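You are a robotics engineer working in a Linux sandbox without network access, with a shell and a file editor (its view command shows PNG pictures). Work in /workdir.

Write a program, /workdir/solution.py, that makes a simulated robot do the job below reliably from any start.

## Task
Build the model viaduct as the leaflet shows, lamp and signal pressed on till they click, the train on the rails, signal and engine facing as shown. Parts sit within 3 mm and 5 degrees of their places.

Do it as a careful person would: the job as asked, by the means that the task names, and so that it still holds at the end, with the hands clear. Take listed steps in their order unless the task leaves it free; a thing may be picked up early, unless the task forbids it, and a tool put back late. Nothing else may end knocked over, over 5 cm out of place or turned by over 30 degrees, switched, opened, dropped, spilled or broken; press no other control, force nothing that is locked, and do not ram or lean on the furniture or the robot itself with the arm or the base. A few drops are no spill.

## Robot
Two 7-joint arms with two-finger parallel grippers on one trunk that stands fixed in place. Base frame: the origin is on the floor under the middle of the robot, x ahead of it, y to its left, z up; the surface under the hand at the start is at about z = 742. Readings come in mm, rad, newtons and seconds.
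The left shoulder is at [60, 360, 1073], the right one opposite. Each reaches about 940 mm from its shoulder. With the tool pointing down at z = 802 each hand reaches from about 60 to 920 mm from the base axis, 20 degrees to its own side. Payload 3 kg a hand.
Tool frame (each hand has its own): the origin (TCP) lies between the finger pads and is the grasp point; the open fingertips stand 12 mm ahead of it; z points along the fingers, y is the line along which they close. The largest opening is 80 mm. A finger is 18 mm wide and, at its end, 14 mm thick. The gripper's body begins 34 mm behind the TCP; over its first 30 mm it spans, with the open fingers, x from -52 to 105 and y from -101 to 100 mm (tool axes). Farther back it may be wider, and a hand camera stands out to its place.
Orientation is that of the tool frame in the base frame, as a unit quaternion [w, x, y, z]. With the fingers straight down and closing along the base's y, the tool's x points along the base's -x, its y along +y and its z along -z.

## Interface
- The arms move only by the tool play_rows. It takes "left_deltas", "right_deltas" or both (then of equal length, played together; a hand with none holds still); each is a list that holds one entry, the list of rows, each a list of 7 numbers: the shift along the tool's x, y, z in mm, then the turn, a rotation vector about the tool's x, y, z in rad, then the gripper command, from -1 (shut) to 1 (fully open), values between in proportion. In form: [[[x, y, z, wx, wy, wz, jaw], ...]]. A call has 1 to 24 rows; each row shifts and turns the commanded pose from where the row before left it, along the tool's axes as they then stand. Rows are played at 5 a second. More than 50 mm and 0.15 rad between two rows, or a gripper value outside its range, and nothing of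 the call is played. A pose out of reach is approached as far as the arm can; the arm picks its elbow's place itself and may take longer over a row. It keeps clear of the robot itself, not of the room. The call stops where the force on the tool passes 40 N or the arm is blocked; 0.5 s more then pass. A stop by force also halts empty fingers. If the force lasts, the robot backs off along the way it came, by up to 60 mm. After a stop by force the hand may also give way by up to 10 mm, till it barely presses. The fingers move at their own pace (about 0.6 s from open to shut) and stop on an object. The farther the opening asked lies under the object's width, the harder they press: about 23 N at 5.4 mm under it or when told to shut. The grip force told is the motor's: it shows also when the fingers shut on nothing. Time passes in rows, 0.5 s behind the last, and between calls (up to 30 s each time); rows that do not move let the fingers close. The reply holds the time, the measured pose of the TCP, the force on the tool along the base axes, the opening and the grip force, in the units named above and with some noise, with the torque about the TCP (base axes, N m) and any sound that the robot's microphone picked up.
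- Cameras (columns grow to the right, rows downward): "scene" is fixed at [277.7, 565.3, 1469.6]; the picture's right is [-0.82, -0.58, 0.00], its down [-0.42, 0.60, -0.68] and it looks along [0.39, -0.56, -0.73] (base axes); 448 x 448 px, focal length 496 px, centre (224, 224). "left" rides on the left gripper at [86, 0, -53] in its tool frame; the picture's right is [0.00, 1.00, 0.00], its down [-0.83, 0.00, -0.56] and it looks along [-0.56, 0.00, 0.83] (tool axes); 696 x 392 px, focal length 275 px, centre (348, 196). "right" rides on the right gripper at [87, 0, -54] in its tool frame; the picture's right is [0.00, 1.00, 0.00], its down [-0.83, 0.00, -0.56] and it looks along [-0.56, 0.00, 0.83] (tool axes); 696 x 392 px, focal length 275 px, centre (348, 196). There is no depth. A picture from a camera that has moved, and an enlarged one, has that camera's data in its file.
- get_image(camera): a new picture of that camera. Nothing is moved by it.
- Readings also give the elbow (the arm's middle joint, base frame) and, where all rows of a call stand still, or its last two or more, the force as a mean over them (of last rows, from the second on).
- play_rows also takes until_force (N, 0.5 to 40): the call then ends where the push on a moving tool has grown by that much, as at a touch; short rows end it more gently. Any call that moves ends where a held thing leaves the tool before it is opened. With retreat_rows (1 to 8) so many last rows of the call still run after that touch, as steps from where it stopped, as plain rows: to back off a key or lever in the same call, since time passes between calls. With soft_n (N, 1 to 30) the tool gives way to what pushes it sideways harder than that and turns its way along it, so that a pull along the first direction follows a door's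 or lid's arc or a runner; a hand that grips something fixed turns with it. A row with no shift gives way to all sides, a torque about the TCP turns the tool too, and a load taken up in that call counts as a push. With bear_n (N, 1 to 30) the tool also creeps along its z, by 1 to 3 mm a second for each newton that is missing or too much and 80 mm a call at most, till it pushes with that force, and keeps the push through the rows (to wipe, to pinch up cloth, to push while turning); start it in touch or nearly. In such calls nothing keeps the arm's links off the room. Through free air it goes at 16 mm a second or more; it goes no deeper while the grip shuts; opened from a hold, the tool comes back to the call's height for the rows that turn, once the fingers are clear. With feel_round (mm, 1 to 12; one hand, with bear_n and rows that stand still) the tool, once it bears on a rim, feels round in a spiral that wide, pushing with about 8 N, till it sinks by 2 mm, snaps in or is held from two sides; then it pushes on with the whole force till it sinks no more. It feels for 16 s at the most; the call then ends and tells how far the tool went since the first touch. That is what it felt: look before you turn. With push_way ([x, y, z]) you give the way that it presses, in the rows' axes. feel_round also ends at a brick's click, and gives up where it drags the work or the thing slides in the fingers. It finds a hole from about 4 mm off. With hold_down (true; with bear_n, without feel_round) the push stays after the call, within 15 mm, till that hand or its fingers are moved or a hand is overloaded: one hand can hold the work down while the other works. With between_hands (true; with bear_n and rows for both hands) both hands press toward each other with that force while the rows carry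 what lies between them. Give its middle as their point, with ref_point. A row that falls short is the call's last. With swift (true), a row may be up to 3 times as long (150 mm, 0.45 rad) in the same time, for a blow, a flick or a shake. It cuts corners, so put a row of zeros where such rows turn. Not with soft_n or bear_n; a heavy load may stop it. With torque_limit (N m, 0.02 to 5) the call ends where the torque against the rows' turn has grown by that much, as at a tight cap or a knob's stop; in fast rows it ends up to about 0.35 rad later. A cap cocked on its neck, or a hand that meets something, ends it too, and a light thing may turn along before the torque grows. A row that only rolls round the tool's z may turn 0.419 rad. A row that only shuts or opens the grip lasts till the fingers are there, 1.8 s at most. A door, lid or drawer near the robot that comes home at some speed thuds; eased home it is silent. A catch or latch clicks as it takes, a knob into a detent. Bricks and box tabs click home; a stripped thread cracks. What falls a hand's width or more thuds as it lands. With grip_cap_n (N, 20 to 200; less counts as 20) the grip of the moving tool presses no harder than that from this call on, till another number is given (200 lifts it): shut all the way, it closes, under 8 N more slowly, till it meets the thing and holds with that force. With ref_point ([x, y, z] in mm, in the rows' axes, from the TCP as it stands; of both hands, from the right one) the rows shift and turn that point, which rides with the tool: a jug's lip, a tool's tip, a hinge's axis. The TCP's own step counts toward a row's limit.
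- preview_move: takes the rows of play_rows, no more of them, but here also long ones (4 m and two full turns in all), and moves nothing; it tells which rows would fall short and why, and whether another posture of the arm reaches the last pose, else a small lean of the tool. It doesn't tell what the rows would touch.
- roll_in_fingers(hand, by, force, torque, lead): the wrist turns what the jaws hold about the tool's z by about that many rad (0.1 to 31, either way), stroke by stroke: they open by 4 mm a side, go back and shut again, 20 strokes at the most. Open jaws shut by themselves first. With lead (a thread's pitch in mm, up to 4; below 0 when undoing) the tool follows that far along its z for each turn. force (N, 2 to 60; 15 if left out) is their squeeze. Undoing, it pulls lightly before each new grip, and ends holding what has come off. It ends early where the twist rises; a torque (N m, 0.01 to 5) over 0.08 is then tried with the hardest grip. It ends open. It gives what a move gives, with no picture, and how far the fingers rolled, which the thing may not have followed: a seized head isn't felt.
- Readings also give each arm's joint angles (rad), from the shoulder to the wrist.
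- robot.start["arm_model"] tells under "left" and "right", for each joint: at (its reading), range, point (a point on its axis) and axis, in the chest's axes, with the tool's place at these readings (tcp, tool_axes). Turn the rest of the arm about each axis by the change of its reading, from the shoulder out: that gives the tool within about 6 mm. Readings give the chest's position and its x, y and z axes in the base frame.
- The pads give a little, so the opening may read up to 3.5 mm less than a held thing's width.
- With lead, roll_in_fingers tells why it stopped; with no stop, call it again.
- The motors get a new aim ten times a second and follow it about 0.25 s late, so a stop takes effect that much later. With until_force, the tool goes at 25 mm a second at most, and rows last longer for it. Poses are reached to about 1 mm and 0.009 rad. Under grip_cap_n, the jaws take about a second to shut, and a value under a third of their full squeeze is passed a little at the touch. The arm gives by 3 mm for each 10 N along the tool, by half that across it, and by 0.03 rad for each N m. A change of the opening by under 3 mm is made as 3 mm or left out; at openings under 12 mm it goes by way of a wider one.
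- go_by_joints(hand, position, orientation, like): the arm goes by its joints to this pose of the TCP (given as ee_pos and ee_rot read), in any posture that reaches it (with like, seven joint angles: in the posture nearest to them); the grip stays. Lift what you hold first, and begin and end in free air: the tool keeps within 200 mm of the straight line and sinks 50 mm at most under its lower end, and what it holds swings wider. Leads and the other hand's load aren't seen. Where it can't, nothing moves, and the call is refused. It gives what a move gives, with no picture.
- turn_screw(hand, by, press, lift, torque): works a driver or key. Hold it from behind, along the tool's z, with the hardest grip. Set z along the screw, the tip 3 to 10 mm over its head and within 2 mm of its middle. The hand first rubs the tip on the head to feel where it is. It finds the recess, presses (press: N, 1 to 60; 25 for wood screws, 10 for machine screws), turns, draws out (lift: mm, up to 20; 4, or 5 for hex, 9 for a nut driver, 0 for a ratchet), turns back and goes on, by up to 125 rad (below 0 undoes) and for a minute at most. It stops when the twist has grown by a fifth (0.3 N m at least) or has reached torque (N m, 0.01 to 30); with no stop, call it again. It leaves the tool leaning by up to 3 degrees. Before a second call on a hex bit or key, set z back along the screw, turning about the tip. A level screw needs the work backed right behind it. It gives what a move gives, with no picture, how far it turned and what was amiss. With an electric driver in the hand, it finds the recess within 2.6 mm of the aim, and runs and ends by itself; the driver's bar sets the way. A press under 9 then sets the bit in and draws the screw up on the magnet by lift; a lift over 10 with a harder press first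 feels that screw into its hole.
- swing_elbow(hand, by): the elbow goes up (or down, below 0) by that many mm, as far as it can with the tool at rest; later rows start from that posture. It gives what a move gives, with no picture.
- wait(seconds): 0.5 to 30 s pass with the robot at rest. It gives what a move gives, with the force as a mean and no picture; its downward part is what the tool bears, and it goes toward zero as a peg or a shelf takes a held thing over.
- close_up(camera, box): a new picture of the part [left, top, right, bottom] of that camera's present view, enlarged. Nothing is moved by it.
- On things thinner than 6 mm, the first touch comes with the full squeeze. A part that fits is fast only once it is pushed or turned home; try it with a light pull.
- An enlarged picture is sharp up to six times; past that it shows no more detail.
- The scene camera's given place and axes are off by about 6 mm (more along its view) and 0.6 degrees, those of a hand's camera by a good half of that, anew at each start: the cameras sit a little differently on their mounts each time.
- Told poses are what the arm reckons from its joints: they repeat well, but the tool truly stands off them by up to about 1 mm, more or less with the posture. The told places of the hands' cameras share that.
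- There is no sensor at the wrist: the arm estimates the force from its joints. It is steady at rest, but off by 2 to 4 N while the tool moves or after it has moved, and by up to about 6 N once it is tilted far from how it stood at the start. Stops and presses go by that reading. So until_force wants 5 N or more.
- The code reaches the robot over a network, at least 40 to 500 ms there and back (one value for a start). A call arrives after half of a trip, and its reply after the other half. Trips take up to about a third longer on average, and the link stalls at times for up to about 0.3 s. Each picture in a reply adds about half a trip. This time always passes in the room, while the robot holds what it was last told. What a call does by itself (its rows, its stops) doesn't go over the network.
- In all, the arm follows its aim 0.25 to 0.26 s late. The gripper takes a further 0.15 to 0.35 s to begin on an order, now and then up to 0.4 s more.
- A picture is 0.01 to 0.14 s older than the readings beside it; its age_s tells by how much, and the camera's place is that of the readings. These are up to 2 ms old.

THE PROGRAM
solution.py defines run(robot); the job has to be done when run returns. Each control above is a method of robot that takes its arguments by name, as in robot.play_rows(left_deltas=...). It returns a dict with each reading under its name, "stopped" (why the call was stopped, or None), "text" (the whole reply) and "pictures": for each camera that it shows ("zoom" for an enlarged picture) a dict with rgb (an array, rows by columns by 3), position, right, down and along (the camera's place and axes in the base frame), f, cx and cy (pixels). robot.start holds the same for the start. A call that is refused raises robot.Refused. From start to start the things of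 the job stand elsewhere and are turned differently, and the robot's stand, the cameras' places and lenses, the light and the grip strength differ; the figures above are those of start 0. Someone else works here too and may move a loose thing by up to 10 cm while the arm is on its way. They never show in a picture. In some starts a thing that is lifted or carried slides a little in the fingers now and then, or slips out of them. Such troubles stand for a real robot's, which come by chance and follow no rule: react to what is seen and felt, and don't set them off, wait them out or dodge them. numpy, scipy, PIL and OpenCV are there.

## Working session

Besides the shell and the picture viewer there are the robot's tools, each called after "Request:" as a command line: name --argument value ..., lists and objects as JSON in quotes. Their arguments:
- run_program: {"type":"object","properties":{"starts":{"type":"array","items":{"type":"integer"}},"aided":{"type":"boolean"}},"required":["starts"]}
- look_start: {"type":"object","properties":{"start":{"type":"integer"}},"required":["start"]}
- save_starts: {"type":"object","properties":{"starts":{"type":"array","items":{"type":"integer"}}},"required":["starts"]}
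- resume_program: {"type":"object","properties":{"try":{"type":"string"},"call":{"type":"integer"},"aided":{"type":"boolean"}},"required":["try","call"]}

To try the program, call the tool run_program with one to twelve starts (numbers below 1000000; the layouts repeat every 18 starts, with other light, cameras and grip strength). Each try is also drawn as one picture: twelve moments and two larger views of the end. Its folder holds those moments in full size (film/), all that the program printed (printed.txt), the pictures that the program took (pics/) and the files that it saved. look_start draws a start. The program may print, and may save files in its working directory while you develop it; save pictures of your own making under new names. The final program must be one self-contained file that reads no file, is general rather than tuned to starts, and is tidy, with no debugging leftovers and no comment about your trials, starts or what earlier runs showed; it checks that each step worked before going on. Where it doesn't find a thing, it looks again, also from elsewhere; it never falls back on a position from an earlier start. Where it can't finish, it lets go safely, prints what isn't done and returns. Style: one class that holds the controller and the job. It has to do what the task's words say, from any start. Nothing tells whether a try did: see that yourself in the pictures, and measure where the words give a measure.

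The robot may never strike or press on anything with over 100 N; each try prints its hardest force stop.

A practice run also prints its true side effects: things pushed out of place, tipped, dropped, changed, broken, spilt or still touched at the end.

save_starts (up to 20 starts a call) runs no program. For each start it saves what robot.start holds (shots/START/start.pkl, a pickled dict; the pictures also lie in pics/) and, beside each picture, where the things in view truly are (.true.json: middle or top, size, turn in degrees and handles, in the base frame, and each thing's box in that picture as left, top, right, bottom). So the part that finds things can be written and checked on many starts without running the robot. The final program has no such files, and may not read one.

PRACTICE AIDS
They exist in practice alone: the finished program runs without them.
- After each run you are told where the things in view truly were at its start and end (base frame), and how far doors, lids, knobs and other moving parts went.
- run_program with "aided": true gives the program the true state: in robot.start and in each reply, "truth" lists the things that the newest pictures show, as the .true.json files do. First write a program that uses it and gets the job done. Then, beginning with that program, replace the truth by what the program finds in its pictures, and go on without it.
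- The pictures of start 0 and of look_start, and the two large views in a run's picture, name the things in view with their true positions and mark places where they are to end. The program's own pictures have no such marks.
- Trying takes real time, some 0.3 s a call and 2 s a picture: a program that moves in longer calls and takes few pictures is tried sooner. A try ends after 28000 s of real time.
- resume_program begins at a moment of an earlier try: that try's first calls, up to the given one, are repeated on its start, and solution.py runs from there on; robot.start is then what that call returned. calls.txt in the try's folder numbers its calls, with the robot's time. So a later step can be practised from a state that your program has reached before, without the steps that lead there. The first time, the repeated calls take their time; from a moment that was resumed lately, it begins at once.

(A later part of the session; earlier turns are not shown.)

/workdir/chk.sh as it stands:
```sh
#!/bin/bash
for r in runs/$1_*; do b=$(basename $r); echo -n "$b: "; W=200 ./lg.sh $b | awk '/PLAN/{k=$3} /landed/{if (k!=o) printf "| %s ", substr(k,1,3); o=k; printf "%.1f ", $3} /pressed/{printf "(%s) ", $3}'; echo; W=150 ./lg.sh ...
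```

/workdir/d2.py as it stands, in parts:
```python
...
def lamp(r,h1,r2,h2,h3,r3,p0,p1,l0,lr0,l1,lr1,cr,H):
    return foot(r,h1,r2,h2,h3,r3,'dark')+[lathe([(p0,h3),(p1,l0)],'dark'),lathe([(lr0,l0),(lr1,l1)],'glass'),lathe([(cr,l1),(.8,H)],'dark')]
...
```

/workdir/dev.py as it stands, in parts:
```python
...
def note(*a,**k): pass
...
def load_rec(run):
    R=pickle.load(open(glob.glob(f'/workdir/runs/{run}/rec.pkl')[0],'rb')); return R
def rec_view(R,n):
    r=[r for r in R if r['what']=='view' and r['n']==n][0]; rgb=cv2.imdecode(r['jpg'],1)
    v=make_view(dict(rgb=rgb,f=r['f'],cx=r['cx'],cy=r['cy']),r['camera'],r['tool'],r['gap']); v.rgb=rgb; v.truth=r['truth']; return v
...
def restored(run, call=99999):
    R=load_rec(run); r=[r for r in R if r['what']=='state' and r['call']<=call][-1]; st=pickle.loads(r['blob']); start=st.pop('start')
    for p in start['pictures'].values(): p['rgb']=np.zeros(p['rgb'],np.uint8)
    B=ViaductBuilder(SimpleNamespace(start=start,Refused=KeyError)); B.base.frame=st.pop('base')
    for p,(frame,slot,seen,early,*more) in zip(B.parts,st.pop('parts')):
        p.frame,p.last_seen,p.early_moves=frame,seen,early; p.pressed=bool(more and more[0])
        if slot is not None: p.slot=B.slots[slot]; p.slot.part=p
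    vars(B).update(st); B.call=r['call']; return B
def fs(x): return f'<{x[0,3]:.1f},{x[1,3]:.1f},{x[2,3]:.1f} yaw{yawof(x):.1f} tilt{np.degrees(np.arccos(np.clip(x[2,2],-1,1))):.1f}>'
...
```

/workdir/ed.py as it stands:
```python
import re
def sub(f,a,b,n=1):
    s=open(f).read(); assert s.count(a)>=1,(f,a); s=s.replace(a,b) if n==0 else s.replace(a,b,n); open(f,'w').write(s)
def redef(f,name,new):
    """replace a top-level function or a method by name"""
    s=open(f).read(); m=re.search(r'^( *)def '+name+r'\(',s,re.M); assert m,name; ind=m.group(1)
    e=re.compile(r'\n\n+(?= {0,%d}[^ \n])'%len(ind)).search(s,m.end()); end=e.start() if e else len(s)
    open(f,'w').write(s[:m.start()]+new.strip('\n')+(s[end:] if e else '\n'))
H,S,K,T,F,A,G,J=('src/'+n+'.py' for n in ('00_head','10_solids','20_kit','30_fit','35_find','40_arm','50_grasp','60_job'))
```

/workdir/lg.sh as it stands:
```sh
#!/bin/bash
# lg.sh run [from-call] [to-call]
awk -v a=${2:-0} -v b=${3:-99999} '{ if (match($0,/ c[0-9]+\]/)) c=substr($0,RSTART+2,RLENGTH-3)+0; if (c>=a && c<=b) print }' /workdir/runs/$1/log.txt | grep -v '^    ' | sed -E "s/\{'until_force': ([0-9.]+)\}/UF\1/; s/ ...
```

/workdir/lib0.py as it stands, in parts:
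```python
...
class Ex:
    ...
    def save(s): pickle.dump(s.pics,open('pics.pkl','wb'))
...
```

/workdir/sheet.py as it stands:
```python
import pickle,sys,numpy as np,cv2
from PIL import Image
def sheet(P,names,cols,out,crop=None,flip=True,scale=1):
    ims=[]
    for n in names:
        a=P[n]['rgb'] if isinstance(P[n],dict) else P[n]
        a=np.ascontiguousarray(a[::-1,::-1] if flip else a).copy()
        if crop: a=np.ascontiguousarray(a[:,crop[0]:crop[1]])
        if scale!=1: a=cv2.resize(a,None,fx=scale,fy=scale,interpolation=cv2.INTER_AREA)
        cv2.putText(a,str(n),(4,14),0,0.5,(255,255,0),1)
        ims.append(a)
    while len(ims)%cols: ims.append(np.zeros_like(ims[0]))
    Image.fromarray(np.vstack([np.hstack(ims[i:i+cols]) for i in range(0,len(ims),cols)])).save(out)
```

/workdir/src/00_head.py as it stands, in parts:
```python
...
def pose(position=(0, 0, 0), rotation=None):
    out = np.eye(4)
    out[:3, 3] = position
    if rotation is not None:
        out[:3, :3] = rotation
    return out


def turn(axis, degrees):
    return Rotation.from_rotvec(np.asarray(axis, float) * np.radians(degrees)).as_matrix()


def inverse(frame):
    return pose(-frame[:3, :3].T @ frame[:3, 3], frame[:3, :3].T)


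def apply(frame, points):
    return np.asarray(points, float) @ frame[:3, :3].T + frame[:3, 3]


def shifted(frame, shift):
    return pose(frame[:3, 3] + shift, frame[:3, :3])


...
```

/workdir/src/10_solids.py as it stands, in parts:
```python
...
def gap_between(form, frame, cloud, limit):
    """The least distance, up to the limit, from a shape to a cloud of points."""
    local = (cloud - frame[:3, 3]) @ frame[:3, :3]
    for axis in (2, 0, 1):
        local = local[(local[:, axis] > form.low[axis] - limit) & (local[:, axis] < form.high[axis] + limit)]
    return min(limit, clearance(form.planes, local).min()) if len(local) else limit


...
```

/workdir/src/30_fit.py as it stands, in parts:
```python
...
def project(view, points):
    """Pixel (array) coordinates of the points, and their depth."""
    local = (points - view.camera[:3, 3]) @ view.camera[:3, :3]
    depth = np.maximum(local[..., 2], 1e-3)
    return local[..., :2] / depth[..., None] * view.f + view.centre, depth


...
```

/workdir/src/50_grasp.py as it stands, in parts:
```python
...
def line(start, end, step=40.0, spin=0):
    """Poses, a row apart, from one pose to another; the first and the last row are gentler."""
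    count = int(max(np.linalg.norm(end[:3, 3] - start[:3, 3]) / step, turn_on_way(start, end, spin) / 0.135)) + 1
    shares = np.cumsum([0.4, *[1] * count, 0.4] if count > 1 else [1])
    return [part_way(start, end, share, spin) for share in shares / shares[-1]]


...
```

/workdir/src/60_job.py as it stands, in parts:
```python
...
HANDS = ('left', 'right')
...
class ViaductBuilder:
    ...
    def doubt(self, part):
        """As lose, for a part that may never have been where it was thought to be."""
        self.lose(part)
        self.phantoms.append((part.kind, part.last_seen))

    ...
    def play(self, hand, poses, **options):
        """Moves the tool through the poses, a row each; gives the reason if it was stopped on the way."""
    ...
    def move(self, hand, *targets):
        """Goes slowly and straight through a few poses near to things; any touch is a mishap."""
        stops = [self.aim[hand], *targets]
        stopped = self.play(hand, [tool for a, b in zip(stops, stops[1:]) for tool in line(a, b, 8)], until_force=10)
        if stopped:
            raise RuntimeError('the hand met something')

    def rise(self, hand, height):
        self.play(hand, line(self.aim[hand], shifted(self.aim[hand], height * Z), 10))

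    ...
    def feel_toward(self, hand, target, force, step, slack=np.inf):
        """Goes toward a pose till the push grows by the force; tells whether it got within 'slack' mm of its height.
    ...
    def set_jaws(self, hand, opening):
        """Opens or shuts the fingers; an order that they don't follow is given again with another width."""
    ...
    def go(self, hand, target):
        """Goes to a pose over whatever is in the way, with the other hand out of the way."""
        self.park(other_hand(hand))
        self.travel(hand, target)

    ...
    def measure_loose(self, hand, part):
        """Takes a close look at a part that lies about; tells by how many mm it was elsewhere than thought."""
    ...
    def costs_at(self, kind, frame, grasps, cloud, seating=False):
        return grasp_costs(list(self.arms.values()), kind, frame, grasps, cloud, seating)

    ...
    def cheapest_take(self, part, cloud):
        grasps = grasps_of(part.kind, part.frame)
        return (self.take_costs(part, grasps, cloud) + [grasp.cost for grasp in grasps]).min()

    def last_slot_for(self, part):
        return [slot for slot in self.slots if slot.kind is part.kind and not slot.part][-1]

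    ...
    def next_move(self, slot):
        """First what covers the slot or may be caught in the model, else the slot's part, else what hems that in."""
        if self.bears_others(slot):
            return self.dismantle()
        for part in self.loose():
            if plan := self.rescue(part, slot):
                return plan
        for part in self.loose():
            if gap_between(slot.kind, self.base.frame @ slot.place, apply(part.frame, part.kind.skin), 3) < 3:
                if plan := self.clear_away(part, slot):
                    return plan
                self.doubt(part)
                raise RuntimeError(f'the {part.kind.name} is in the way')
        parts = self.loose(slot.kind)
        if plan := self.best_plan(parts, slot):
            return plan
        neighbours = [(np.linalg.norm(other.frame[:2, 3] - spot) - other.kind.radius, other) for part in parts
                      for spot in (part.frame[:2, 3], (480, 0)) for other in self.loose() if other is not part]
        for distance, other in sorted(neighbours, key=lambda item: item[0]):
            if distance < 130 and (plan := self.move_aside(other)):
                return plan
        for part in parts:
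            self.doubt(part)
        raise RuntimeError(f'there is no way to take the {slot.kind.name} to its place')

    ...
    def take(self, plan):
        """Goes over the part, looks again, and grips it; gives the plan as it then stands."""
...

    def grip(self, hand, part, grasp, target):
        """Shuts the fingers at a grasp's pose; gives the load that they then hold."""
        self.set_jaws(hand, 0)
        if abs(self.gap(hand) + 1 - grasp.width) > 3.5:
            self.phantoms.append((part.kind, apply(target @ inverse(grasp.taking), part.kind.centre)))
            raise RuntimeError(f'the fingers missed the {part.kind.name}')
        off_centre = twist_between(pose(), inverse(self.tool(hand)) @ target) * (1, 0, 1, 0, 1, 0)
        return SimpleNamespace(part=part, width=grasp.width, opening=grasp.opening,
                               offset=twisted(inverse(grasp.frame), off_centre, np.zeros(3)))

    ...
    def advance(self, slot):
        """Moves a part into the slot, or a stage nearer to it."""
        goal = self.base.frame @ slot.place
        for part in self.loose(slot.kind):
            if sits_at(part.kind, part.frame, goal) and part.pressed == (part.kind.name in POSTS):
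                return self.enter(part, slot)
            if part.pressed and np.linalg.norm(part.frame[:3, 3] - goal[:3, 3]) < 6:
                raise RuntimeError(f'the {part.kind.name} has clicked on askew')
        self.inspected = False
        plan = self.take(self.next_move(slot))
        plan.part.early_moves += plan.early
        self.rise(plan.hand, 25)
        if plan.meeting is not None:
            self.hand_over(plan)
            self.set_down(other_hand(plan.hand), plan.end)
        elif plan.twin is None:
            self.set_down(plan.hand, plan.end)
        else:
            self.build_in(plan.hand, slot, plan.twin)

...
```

```bash
cd /workdir && grep -n "def gap_between" -A 14 src/*.py | cut -d- -f2- | cut -c1-140; grep -n "def fingers" -B2 -A 12 src/*.py | cut -c1-170; sed -n 15,100p src/60_job.py; grep -n "def measure_loose" -A 18 src/60_job.py; grep -n "def note_plan" -A 6 debug.py
```

```text
src/10_solids.py:169:def gap_between(form, frame, cloud, limit):
170-    """The least distance, up to the limit, from a shape to a cloud of points."""
171-    local = (cloud - frame[:3, 3]) @ frame[:3, :3]
172-    for axis in (2, 0, 1):
173-        local = local[(local[:, axis] > form.low[axis] - limit) & (local[:, axis] < form.high[axis] + limit)]
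174-    return min(limit, clearance(form.planes, local).min()) if len(local) else limit
175-
176-
177-def height_over_table(form, frames):
178-    """The height of a shape's lowest corner, for one pose or an array of them."""
179-    return (frames[..., 2, :3] @ form.corners.T).min(-1) + frames[..., 2, 3] - TABLE_Z
180-
181-
182-def farthest_apart(form, a, b):
183-    """How far any corner of a shape lies apart in two poses."""
src/20_kit.py-191-
src/20_kit.py-192-@cache
src/20_kit.py:193:def fingers(gap, grown=0.0):
src/20_kit.py-194-    return body(finger_solids(gap, grown))
src/20_kit.py-195-
src/20_kit.py-196-
src/20_kit.py-197-@cache
src/20_kit.py-198-def hand_skin(gap):
src/20_kit.py-199-    return np.vstack([shape(hand_body_solids(), 12).skin, shape(finger_solids(gap), 6).skin])
src/20_kit.py-200-
src/20_kit.py-201-
src/20_kit.py-202-HAND_BODY = body(hand_body_solids())
src/20_kit.py-203-LENS = np.array([86.0, 0.0, -53.0])


class ViaductBuilder:
    """Finds the kit's parts and builds them in. A step that goes amiss raises RuntimeError and is tried anew."""

    def __init__(self, robot):
        self.robot = robot
        self.setbacks = (RuntimeError, ValueError, IndexError, robot.Refused)
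        self.reading = start = robot.start
        self.kit = make_kit()
        chest = pose(start['chest position'], np.array(start['chest axes']).T)
        self.arms = {hand: make_arm(start['arm_model'][hand], chest) for hand in HANDS}
        self.aim = {hand: self.tool(hand) for hand in HANDS}
        self.opening = dict.fromkeys(HANDS, 80.0)
        self.mount = {hand: inverse(self.tool(hand)) @ told_camera(start['pictures'][hand]) for hand in HANDS}
        self.mount_error = {hand: pose() for hand in HANDS}
        self.grey = dict.fromkeys(HANDS, MAT_COLOUR)
        self.parked = dict.fromkeys(HANDS, False)
        self.load = {}
        self.phantoms = []
        self.hints = []
        self.mishaps = Counter()
        self.random = np.random.default_rng(0)
        self.clicked = self.inspected = False
        self.model_support = 1.0
        self.mat = None
        self.fixtures = np.zeros((0, 3))
        self.base = SimpleNamespace(kind=self.kit['base'], frame=None, slot=None)
        self.parts = [SimpleNamespace(kind=self.kit[name], frame=None, slot=None, last_seen=None,
                                      vain_searches=0, early_moves=0, pressed=False) for name, _, _ in STEPS]
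        self.slots = [SimpleNamespace(number=number, kind=self.kit[name], place=pose(at, turn(Z, heading)), part=None)
                      for number, (name, at, heading) in enumerate(STEPS)]

    # ------------------------------------------------------------ what stands where

    def things(self, but=()):
        """The base and the parts that stand somewhere known, as (shape, pose) pairs."""
        return [(thing.kind, thing.frame) for thing in (self.base, *self.parts)
                if thing.frame is not None and not any(thing is other for other in but)]

    def cloud(self, but=()):
        return np.vstack([self.fixtures, *(apply(frame, kind.skin) for kind, frame in self.things(but))])

    def built(self):
        return [slot for slot in self.slots if slot.part]

    def members(self, but=None):
        """The base and the built parts, but for one slot's, as (shape, pose on the base) pairs."""
        return [(self.base.kind, pose())] + [(slot.kind, slot.place) for slot in self.built() if slot is not but]

    def loose(self, kind=None):
        return [part for part in self.parts
                if not part.slot and part.frame is not None and (kind is None or part.kind is kind)]

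    def lost(self):
        return [part for part in self.parts
                if part.frame is None and all(part is not load.part for load in self.load.values())]

    def missed(self):
        """The lost parts that are searched for at once; the search for the others waits till they are needed."""
        return [part for part in self.lost() if part.last_seen is not None and part.vain_searches < 3]

    def on_model(self, point):
        return (np.abs(apply(inverse(self.base.frame), point)) < (*self.base.kind.high[:2], 160)).all()

    def lose(self, part):
        """Notes that a part is not where it was thought to be."""
        self.unseat(part)
        part.last_seen, part.frame, part.vain_searches = apply(part.frame, part.kind.centre), None, 0

    def doubt(self, part):
        """As lose, for a part that may never have been where it was thought to be."""
        self.lose(part)
        self.phantoms.append((part.kind, part.last_seen))

    def enter(self, part, slot):
        slot.part, part.slot, part.frame = part, slot, self.base.frame @ slot.place

    def unseat(self, part):
        if part.slot:
            part.slot.part = part.slot = None

    def move_model(self, frame):
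        self.base.frame = frame
        for slot in self.built():
            slot.part.frame = frame @ slot.place
501:    def measure_loose(self, hand, part):
502-        """Takes a close look at a part that lies about; tells by how many mm it was elsewhere than thought."""
503-        kind, others = part.kind, self.things([part])
504-        view = self.look(hand, apply(part.frame, kind.corners))
505-        frame, sureness = settle_lengthwise([view], kind, part.frame, others, loose=3)
506-        note_fit('loose', view, kind, frame, sureness, part.frame) #D
507-        fooled = self.times_fooled(kind, part.frame)
508-        if sureness < (SURE if fooled % 2 else VERY_SURE + 0.2):
509-            frame, sureness = better_match(view, kind, frame, sureness, others)
510-            note('better', sureness, frame) #D
511-        frame = right_way_up([view], kind, frame, others)
512-        if sureness < SURE - 0.05 * min(2, fooled):
513-            self.doubt(part)
514-            raise RuntimeError(f'the {kind.name} is not where it was')
515-        moved = farthest_apart(kind, frame, part.frame)
516-        part.frame = frame
517-        return moved
518-
519-    def measure_load(self, hand, view):
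25:def note_plan(p):
26-    t = p.part.frame @ p.grasp.frame; e = p.end @ p.grasp.frame
27-    lean = lambda t: round(float(np.degrees(np.arccos(np.clip(-t[2, 2], -1, 1)))))
28-    note('PLAN', p.part.kind.name, p.hand, 'cost', p.cost, 'w', p.grasp.width, 'lean', lean(t), lean(e), 'from', p.part.frame, 'to', 'slot' if p.twin is not None else p.end)
29-def note_state(self):
30-    start = {k: v for k, v in self.robot.start.items() if k not in ('pictures', 'truth')}
31-    start['pictures'] = {c: {**p, 'rgb': p['rgb'].shape} for c, p in self.robot.start['pictures'].items()}
```

```bash
cd /workdir && cat > e87.py <<'EOF'
from ed import *
sub(J,'''    def last_slot_for(self, part):
''','''    def plan_drag(self, part):
        """A move in which the fingertips, pressed on a part, slide it to where there is room to grip it; or None."""
        kind, cloud = part.kind, self.cloud([part])
        skin, middle = apply(part.frame, kind.skin), apply(part.frame, kind.centre)
        top = skin[np.linalg.norm((skin - middle)[:, :2], axis=1) < 17, 2].max(initial=middle[2])
        tools = [pose((*middle[:2], top + 15), turn(Z, heading) @ turn(Y, 180)) for heading in range(-90, 91, 30)]
        touches = [SimpleNamespace(frame=inverse(part.frame) @ tool, opening=0) for tool in tools]
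        at_first, plans = self.costs_at(kind, part.frame, touches, cloud), []
        room = gap_between(kind, part.frame, cloud, 4) - 1
        for distance, heading in product((25, 45, 80), range(0, 360, 30)):
            shift = distance * turn(Z, heading) @ X
            way = [shifted(part.frame, share * shift) for share in np.linspace(0, 1, 9)]
            if all(gap_between(kind, frame, cloud, 4) > room for frame in way):
                costs = at_first + self.costs_at(kind, way[-1], touches, cloud)
                cost = costs.min() + self.cheapest_take(SimpleNamespace(kind=kind, frame=way[-1]), cloud)
                hand, touch = np.unravel_index(costs.argmin(), costs.shape)
                plans.append(SimpleNamespace(cost=cost + distance / 30, part=part, hand=HANDS[hand], grasp=None,
                                             tool=tools[touch], shift=shift))
        return min((plan for plan in plans if np.isfinite(plan.cost)), key=lambda plan: plan.cost, default=None)

    def last_slot_for(self, part):
''')
sub(J,'''        for part in parts:
            self.doubt(part)
        raise RuntimeError(f'there is no way''','''        if plan := next(filter(None, map(self.plan_drag, parts)), None):
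            return plan
        for part in parts:
            self.doubt(part)
        raise RuntimeError(f'there is no way''')
sub(J,'''    def grip(self, hand, part, grasp, target):
''','''    def drag(self, plan):
        """Slides a part over the table under the shut fingertips, and looks whether it has come along."""
        hand, part = plan.hand, plan.part
        note('DRAG', part.kind.name, hand, plan.cost, plan.tool, plan.shift) #D
        self.set_jaws(hand, 0)
        self.go(hand, shifted(plan.tool, 30 * Z))
        self.move(hand, shifted(plan.tool, 3 * Z))
        self.feel_toward(hand, shifted(plan.tool, -18 * Z), 7, 1.5)
        self.play(hand, line(self.aim[hand], shifted(self.aim[hand], plan.shift), 4), until_force=20)
        part.frame = shifted(part.frame, (self.tool(hand) - plan.tool)[:3, 3] * (1, 1, 0))
        self.rise(hand, 70)
        self.set_jaws(hand, 80)
        self.measure_loose(hand, part)

    def grip(self, hand, part, grasp, target):
''')
sub(J,'''        plan = self.take(self.next_move(slot))
''','''        plan = self.next_move(slot)
        if plan.grasp is None:
            return self.drag(plan)
        plan = self.take(plan)
''')
EOF
python e87.py && cat > d70.py <<'EOF'
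from dev import *
B=restored('049_start106',402); print(B.call)
deck=[p for p in B.parts if p.kind.name=='deck'][0]; print(fs(deck.frame))
t=time.time(); p=B.plan_drag(deck); print(time.time()-t); print(p.cost,p.hand,fs(p.tool),p.shift)
t=time.time(); p=B.next_move(B.slots[8]); print(time.time()-t, p.part.kind.name,p.grasp)
EOF
OMP_NUM_THREADS=1 python d70.py; python build.py resume 049_start106 402
```

```text
402
resume at call 402
2764 linesTraceback (most recent call last):
  File "/workdir/d70.py", line 3, in <module>
    deck=[p for p in B.parts if p.kind.name=='deck'][0]; print(fs(deck.frame))
                                                               ~~^^^^^^^^^^^^
  File "/workdir/dev.py", line 39, in fs
    def fs(x): return f'<{x[0,3]:.1f},{x[1,3]:.1f},{x[2,3]:.1f} yaw{yawof(x):.1f} tilt{np.degrees(np.arccos(np.clip(x[2,2],-1,1))):.1f}>'
                          ~^^^^^
TypeError: 'NoneType' object is not subscriptable
```

```bash
cd /workdir && W=150 ./lg.sh 049_start106 395 425 | grep -v play; 
```

```text
[c397] review deck 0.92 <527.4,-92.5,743.2 yaw-92.1 tilt1.0>
[c397] built v106 arch 0.85 <626.4,-139.1,807.0 yaw-91.6 tilt0.1> d [-0.1 0.1 0. ] [0.3 0.1 0. ]
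[c397] built v106 arch 0.79 <628.0,-68.6,807.7 yaw-91.6 tilt0.4> d [-0.3 0.6 0.9] [0.5 0.3 0. ]
[c397] built v107 arch 0.81 <630.0,0.7,807.1 yaw-91.9 tilt0.5> d [-0.4 0.2 0.6] [-0.2 -0.2 -0.3]
[c397] built v107 hut 0.83 <586.5,1.3,753.8 yaw-91.7 tilt0.7> d [-0. -0.5 1.4] [ 0.8 -0.1 -0.1]
[c402] review parapet 0.87 <690.5,-268.3,742.0 yaw0.7 tilt1.8>
[c402] review parapet 0.87 <560.0,-337.8,742.0 yaw96.8 tilt0.8>
[c402] review deck 0.97 <526.7,-93.3,743.4 yaw-92.2 tilt1.0>
[c402] built v109 arch 0.87 <626.1,-139.3,806.8 yaw-91.7 tilt0.1> d [-0.1 0.2 0. ] [ 0.1 -0. -0. ]
[c402] built v108 arch 0.91 <627.9,-69.8,807.1 yaw-91.6 tilt0.6> d [-0.2 -0.1 0.5] [-0.3 0.4 0. ]
[c402] built v109 hut 0.66 <586.6,0.8,753.0 yaw-92.7 tilt0.6> d [ 0.1 -0.9 0.5] [ 0. -0.6 -1.1]
[c402] state 288
[c402] MISHAP there is no way to take the deck to its place
[c402] state 288
[c405] straighten right None
[c409] built v110 arch 0.85 <625.9,-139.0,806.3 yaw-91.7 tilt0.1> d [-0.2 0.3 0.3] [0.2 0.2 0.1]
[c409] built v110 arch 0.87 <628.0,-68.8,806.3 yaw-91.3 tilt0.4> d [-0.2 0.5 0.4] [0.4 0.5 0.4]
[c409] built v110 arch 0.87 <630.2,1.0,806.2 yaw-92.0 tilt0.3> d [-0.3 0.3 0.6] [ 0.4 -0.2 -0.3]
[c409] built v111 hut 0.82 <586.8,1.4,752.4 yaw-92.0 tilt0.5> d [ 0.1 -0.4 0.9] [ 0.5 -0.2 -0.2]
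[c412] straighten left None
[c416] review parapet 0.86 <689.3,-267.7,743.0 yaw0.8 tilt1.9>
[c416] review parapet 0.88 <559.2,-338.4,742.0 yaw96.8 tilt0.8>
[c416] built v113 arch 0.83 <625.9,-139.7,806.9 yaw-91.7 tilt0.5> d [-0.3 -0. 0.7] [-0.2 -0.4 0. ]
[c416] built v112 arch 0.87 <628.2,-70.3,806.8 yaw-91.9 tilt0.9> d [-0.2 -0.5 0.8] [-0.6 -0.4 -0.1]
[c416] built v113 hut 0.77 <586.7,0.7,752.3 yaw-92.0 tilt1.2> d [ 0.3 -0.6 0.4] [-1.1 -0.1 -0.2]
[c416] state 288
[c422] review engine 0.58 <403.4,-241.0,739.9 yaw-90.2 tilt0.8>
[c422] review wagon 0.51 <701.6,-400.2,742.6 yaw107.3 tilt3.3>
[c422] review signal 0.59 <408.2,-59.8,740.1 yaw0.4 tilt0.2>
[c422] review lamp 0.59 <428.2,89.9,739.8 yaw4.7 tilt0.4>
[c422] review parapet 0.85 <558.9,-337.6,742.7 yaw96.7 tilt0.6>
[c422] review track 0.78 <503.3,-324.6,743.3 yaw89.0 tilt0.2>
[c422] built v116 arch 0.71 <626.6,-139.8,806.3 yaw-91.8 tilt2.0> d [ 0.2 -0.3 -0. ] [-1.1 -1.3 -0.1]
[c422] built v116 arch 0.69 <628.7,-69.2,806.1 yaw-91.8 tilt1.4> d [0.4 0.1 0.1] [-0.8 -0.8 -0.1]
[c422] built v116 arch 0.75 <630.3,0.5,806.5 yaw-92.2 tilt1.5> d [-0.2 0. 0.8] [-0.8 -0.9 -0.5]
[c422] built v116 hut 0.73 <587.0,1.3,751.9 yaw-92.3 tilt2.0> d [ 0.3 -0.6 0.3] [-0.2 -1.9 -0.5]
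[c422] found deck 0.74 <526.2,-92.2,741.8 yaw-92.1 tilt0.2>
[c422] state 320
[c422] MISHAP there is no way to take the deck to its place
[c422] state 320
```

```bash
cd /workdir && sed -i "s/,402)/,401)/" d70.py && OMP_NUM_THREADS=1 python d70.py; python build.py resume 049_start106 401
```

```text
393
<526.9,-93.5,743.2 yaw-92.2 tilt0.9>
1.8468599319458008
2.656754455496691 left <526.8,-93.6,773.5 yaw180.0 tilt180.0> [-45.   0.   0.]
13.931865215301514 deck None
resume at call 393
2764 lines
```

Request:
resume_program --try "049_start106" --call 393

```text
start 106: the program ran to its end; ended at 1367 s after 251 calls; force stops 1, the hardest at 40 N; side effects: none; picture: runs/050_start106/film.png
truly, at the start (base frame, mm): scenic river base middle [628.0, -70.0, 750.0], turned -92.0 degrees; tall brick abutment middle [746.0, 246.0, 789.0], turned 117.0 degrees; brick pier middle [681.0, 148.0, 771.0], turned 162.0 degrees; long brick parapet middle [558.0, -337.0, 751.0], turned -83.0 degrees; tall brick abutment middle [611.0, 112.0, 789.0], turned 19.0 degrees; brick pier middle [604.0, 277.0, 771.0], turned -77.0 degrees; long brick parapet middle [689.0, -268.0, 751.0], turned -179.0 degrees; brick arch middle [497.0, 292.0, 762.0], turned 21.0 degrees; brick arch middle [479.0, 140.0, 761.0], turned 6.0 degrees; brick arch middle [603.0, 196.0, 762.0], turned -117.0 degrees; viaduct deck middle [513.0, -65.0, 753.0], turned -90.0 degrees; railway track middle [503.0, -325.0, 748.0], turned -91.0 degrees; model steam engine middle [742.0, -114.0, 762.0], turned -58.0 degrees; model coal wagon middle [703.0, -401.0, 756.0], turned 107.0 degrees; model lineside hut middle [745.0, 182.0, 757.0], turned -104.0 degrees; model lamp post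 middle [747.0, -41.0, 748.0], turned 75.0 degrees
truly, at the end (base frame, mm): scenic river base middle [628.0, -70.0, 750.0], turned -92.0 degrees; tall brick abutment middle [631.0, 36.0, 799.0], turned 88.0 degrees; brick pier middle [627.0, -105.0, 781.0], turned 88.0 degrees; long brick parapet middle [651.0, -70.0, 860.0], turned 88.0 degrees; tall brick abutment middle [625.0, -175.0, 799.0], turned -92.0 degrees; brick pier middle [629.0, -34.0, 781.0], turned -92.0 degrees; long brick parapet middle [608.0, -68.0, 860.0], turned 88.0 degrees; brick arch middle [631.0, 0.0, 826.0], turned 88.0 degrees; brick arch middle [629.0, -69.0, 826.0], turned 88.0 degrees; brick arch middle [627.0, -140.0, 826.0], turned 88.0 degrees; viaduct deck middle [629.0, -69.0, 852.0], turned -92.0 degrees; railway track middle [629.0, -69.0, 858.0], turned -92.0 degrees; model steam engine middle [628.0, -105.0, 881.0], turned -92.0 degrees; model coal wagon middle [631.0, -34.0, 875.0], turned -92.0 degrees; model lineside hut middle [586.0, 1.0, 767.0], turned -92.0 degrees; model lamp post middle [654.0, 33.0, 881.0], turned 133.0 degrees
```

```bash
cd /workdir; W=190 ./lg.sh 050_start106 402 420; ./chk.sh 050;  W=190 ./lg.sh 050_start106 | grep -E 'PLAN|DRAG|lamp' | tail -30
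```

```text
[c402] review parapet 0.84 <689.0,-267.2,743.9 yaw0.8 tilt1.9>
[c402] review parapet 0.88 <559.2,-338.3,742.0 yaw96.8 tilt0.8>
[c402] review deck 0.96 <526.7,-93.0,743.3 yaw-92.2 tilt1.0>
[c402] built v3 arch 0.80 <625.6,-139.5,807.4 yaw-91.9 tilt0.6> d [-0.2 -0.1 0.5] [-0.3 -0.3 -0.2]
[c402] built v2 arch 0.87 <627.4,-69.9,807.7 yaw-91.5 tilt0.5> d [-0.4 -0.4 1. ] [-0.3 0.2 0.3]
[c402] built v3 hut 0.80 <586.6,1.1,752.9 yaw-92.1 tilt1.0> d [ 0.4 -0.4 0.5] [-0.7 -0.5 -0.3]
[c402] state 206
[c402] DRAG deck left 2.66 <526.6,-93.1,773.5 yaw180.0 tilt180.0> [-45. 0. 0.]
[c403] play l 1 t=933 [ 379.6 479.3 1061. ] err [-0.2 -0.4 0.6] 0.11 F [1.7, -2.0, 0.8] gap 0.00 el 1369 
[c404] play r 12 t=936 [ 381. -481.6 1058.6] err [ 1. -1.6 -1.4] 0.49 F [0.5, 1.0, -1.5] gap 62.70 el 1360 
[c405] play r 1 t=937 [ 381.4 -481.5 1058.5] err [ 1. -0.8 -0.9] 0.49 F [0.5, 0.9, -1.5] gap 62.70 el 1360 
[c406] straighten right None
[c407] play l 20 t=943 [525.3 -93.2 804. ] err [-1.3 -0.1 0.5] 0.16 F [0.2, -0.9, 0.3] gap 0.00 el 1262 
[c408] play l 6 UF10 t=945 [526.8 -92.8 776. ] err [ 0.2 0.3 -0.5] 0.16 F [1.1, -0.4, 1.1] gap 0.00 el 1247 
[c409] play l 17 UF7 t=948 [526.4 -92.2 765.1] err [-0.2 0.9 0. ] 0.16 F [0.9, -1.0, 0.5] gap 0.00 el 1241 STOP13
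[c410] play l 14 UF20 t=952 [481.8 -93.1 764.9] err [ 0.2 0. -0.2] 0.16 F [3.0, -0.5, 1.2] gap 0.00 el 1259 
[c411] play l 10 t=954 [481.7 -92.5 835.3] err [0.1 0.6 0.2] 0.16 F [1.8, -1.4, -2.0] gap 0.00 el 1297 
[c412] play l 1 t=956 [481.7 -92.5 835.5] err [0.1 0.4 0.3] 0.16 F [1.8, -1.4, -1.8] gap 79.70 el 1297 
[c413] loose v4 deck 0.53 <483.9,-93.9,743.8 yaw-89.9 tilt0.9> d [ 2.3 -0.8 0.5] [-0.5 1.8 2.3]
[c413] better 0.73 <485.6,-92.4,741.8 yaw-89.9 tilt0.1>
[c413] state 206
[c414] play l 8 t=962 [620.6 7.8 991.7] err [0.9 0.3 0.4] 0.23 F [0.1, -1.5, -0.5] gap 79.70 el 1304 
[c416] play l 12 t=965 [620.1 -6.9 991.5] err [-0.1 -0.3 0.2] 0.39 F [1.4, -0.6, -0.7] gap 79.70 el 1314 
[c417] built v5 arch 0.80 <626.4,-139.4,806.4 yaw-91.5 tilt0.3> d [-0.1 0.1 0.1] [ 0.1 -0.2 0.1]
[c417] built v5 arch 0.84 <628.0,-68.7,806.7 yaw-91.3 tilt0.5> d [-0.3 0.7 0.6] [0.4 0.4 0.4]
[c417] built v5 arch 0.87 <630.3,0.8,806.4 yaw-92.2 tilt0.4> d [-0.3 0.3 0.4] [-0. -0.3 -0.5]
[c417] built v6 hut 0.83 <586.9,1.3,753.0 yaw-91.8 tilt0.7> d [ 0.3 -0.4 1. ] [ 0.6 -0.4 -0.2]
[c418] play l 15 t=969 [ 379.4 479.5 1060.5] err [-0.6 -0.5 0.5] 0.11 F [1.4, -1.6, 0.3] gap 79.70 el 1369 
[c419] play r 12 t=973 [ 615.2 -132.3 991.8] err [-0.8 0.3 0.5] 0.31 F [-1.1, 0.2, -1.7] gap 62.70 el 1351 
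050_start106: | dec -0.4 | tra -0.1 2.4 -0.3 | par 1.6 4.4 1.8 1.6 3.9 4.0 3.0 3.8 1.6 1.0 3.2 1.0 | lam 0.2 (True) | sig 1.7 (True) | wag -0.7 | eng -0.8 
[c402] DRAG deck left 2.66 <526.6,-93.1,773.5 yaw180.0 tilt180.0> [-45. 0. 0.]
[c422] PLAN deck right cost 0.14 w 58.20 lean 0 0 from <485.6,-92.4,741.8 yaw-89.9 tilt0.1> to slot
[c440] PLAN track right cost 4.29 w 24.20 lean 0 0 from <503.2,-324.2,742.8 yaw89.0 tilt0.3> to slot
[c467] PLAN parapet right cost 3.90 w 8.20 lean 1 0 from <559.1,-338.1,742.0 yaw96.9 tilt0.8> to slot
[c519] PLAN parapet right cost 3.98 w 8.20 lean 2 1 from <689.5,-267.8,742.8 yaw0.8 tilt1.9> to slot
[c545] PLAN lamp left cost 1.56 w 4.60 lean 15 15 from <429.0,90.4,740.0 yaw0.1 tilt0.2> to slot
[c549] loose v26 lamp 0.77 <428.9,90.1,740.2 yaw2.5 tilt0.2> d [-0.2 -0.2 0.2] [-0.3 -0.3 2.5]
[c555] load v27 lamp 0.89 <600.7,37.1,886.7 yaw-91.5 tilt0.8> d [0.4 0.5 0. ] [-0.4 0. 0. ]
[c558] load v28 lamp 0.89 <654.1,33.6,868.2 yaw-91.4 tilt0.6> d [ 0. -0. -0.] [ 0. 0.1 -0. ]
[c564] built v29 lamp 0.88 <654.1,32.9,855.8 yaw-89.2 tilt0.1> d [-0.1 -0. 0.3] [ 0.2 -0.3 2.1]
[c564] PLAN signal left cost 2.28 w 4.60 lean 15 15 from <407.8,-59.6,740.0 yaw0.2 tilt0.2> to slot
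[c588] built v34 lamp 0.92 <654.3,33.4,856.2 yaw-93.8 tilt0.2> d [-0.3 0.1 0.9] [ 0.1 -0.9 -2.1]
[c593] PLAN wagon right cost 0.11 w 23.90 lean 4 1 from <701.6,-400.2,742.6 yaw106.7 tilt3.7> to slot
[c613] PLAN engine left cost 0.32 w 24.20 lean 0 1 from <403.9,-240.5,740.0 yaw-90.0 tilt0.2> to slot
[c638] built v48 lamp 0.89 <653.9,33.3,856.2 yaw-94.0 tilt0.2> d [-0.4 0.1 1.1] [-0. -0.8 -2.4]
```

View /workdir/runs/050_start106/film.png

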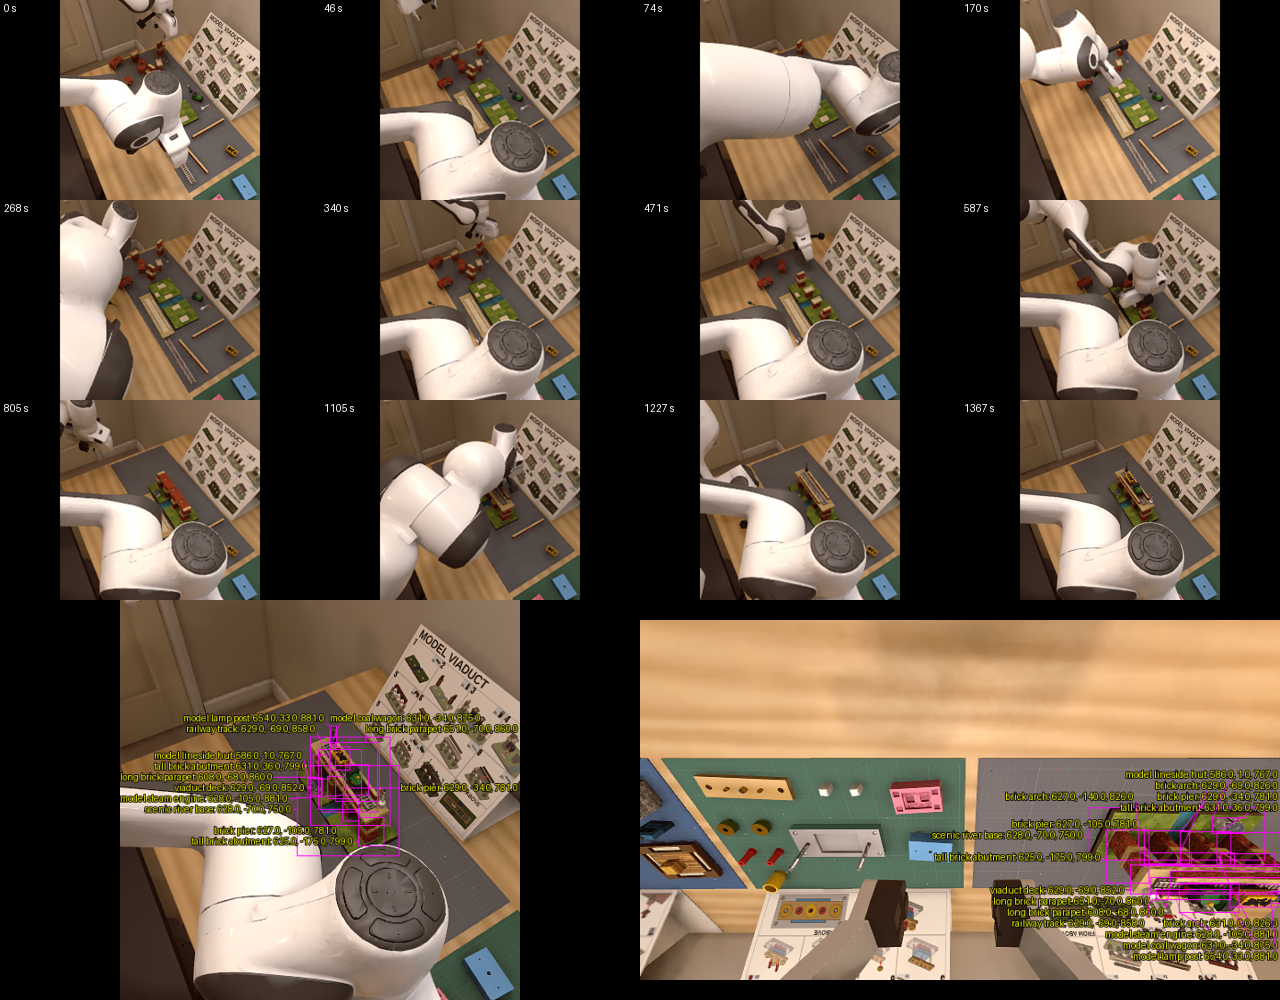

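```bash
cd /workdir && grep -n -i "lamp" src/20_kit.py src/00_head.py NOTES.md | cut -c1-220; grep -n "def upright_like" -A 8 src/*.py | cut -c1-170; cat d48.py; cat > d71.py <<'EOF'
from dev import *
out=[]
for run,ns in (('050_start106',(26,29,48)),):
    R=load_rec(run)
    for n,p in zip(ns,((428.9,90.1,780),(654.1,32.9,890),(654,33,890))):
        v=rec_view(R,n); c=project(v,np.array([p]))[0][0]; d=np.linalg.norm(v.camera[:3,3]-p); h=int(v.f*38/d)
        x,y=int(c[0]),int(c[1]); im=v.rgb[max(0,y-h):y+h,max(0,x-h):x+h]
        out.append(cv2.resize(im,(480,480),interpolation=cv2.INTER_CUBIC))
Image.fromarray(np.hstack(out)).save('v/lamp.png')
EOF
python d71.py
```

```text
src/20_kit.py:67:def lamp_solids():
src/20_kit.py:152:             make_kind('parapet', parapet_solids(), 2), make_kind('lamp', lamp_solids(), 8, 2.5),
src/20_kit.py:164:         ('lamp', (-103, 21.5, 114), 0), ('signal', (103, 21.5, 114), 0),
src/20_kit.py:166:POSTS = ('lamp', 'signal')
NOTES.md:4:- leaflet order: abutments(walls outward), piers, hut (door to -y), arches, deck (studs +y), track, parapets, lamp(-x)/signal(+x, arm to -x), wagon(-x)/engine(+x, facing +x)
src/00_head.py:71:def upright_like(frame, other):
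src/00_head.py-72-    """The frame turned about its own z to head the way the other does."""
src/00_head.py-73-    x = other[:3, 0] @ frame[:3, :3]
src/00_head.py-74-    return frame @ pose(rotation=turn(Z, np.degrees(np.arctan2(x[1], x[0]))))
src/00_head.py-75-
src/00_head.py-76-
src/00_head.py-77-def nearest_on_way(poses, frame):
src/00_head.py-78-    """The pose on the way through the poses that is nearest to the frame."""
src/00_head.py-79-    weight = np.repeat([1.0, 30.0], 3)
from dev import *
R=load_rec(sys.argv[1]); ims={str(n):rec_view(R,int(n)).rgb for n in sys.argv[2:]}
sheet(ims,list(ims),2,'v/fit.png')
```

View /workdir/v/lamp.png

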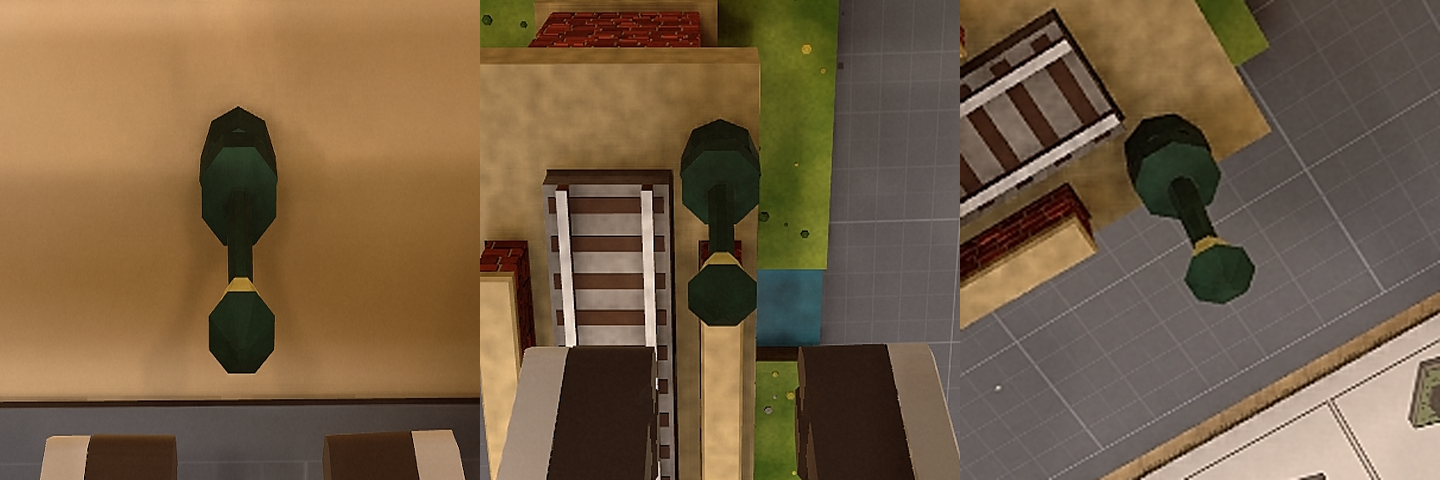

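```bash
cd /workdir && python reflow.py; python build.py final && python lint.py | tail -3; rm -rf src_050; cp -r src src_050; python build.py
```

```text
2674 lines
unused local mishap in build
unused globals {'run'}
unused methods {'__init__', 'run'} unknown attrs set()
2764 lines
```

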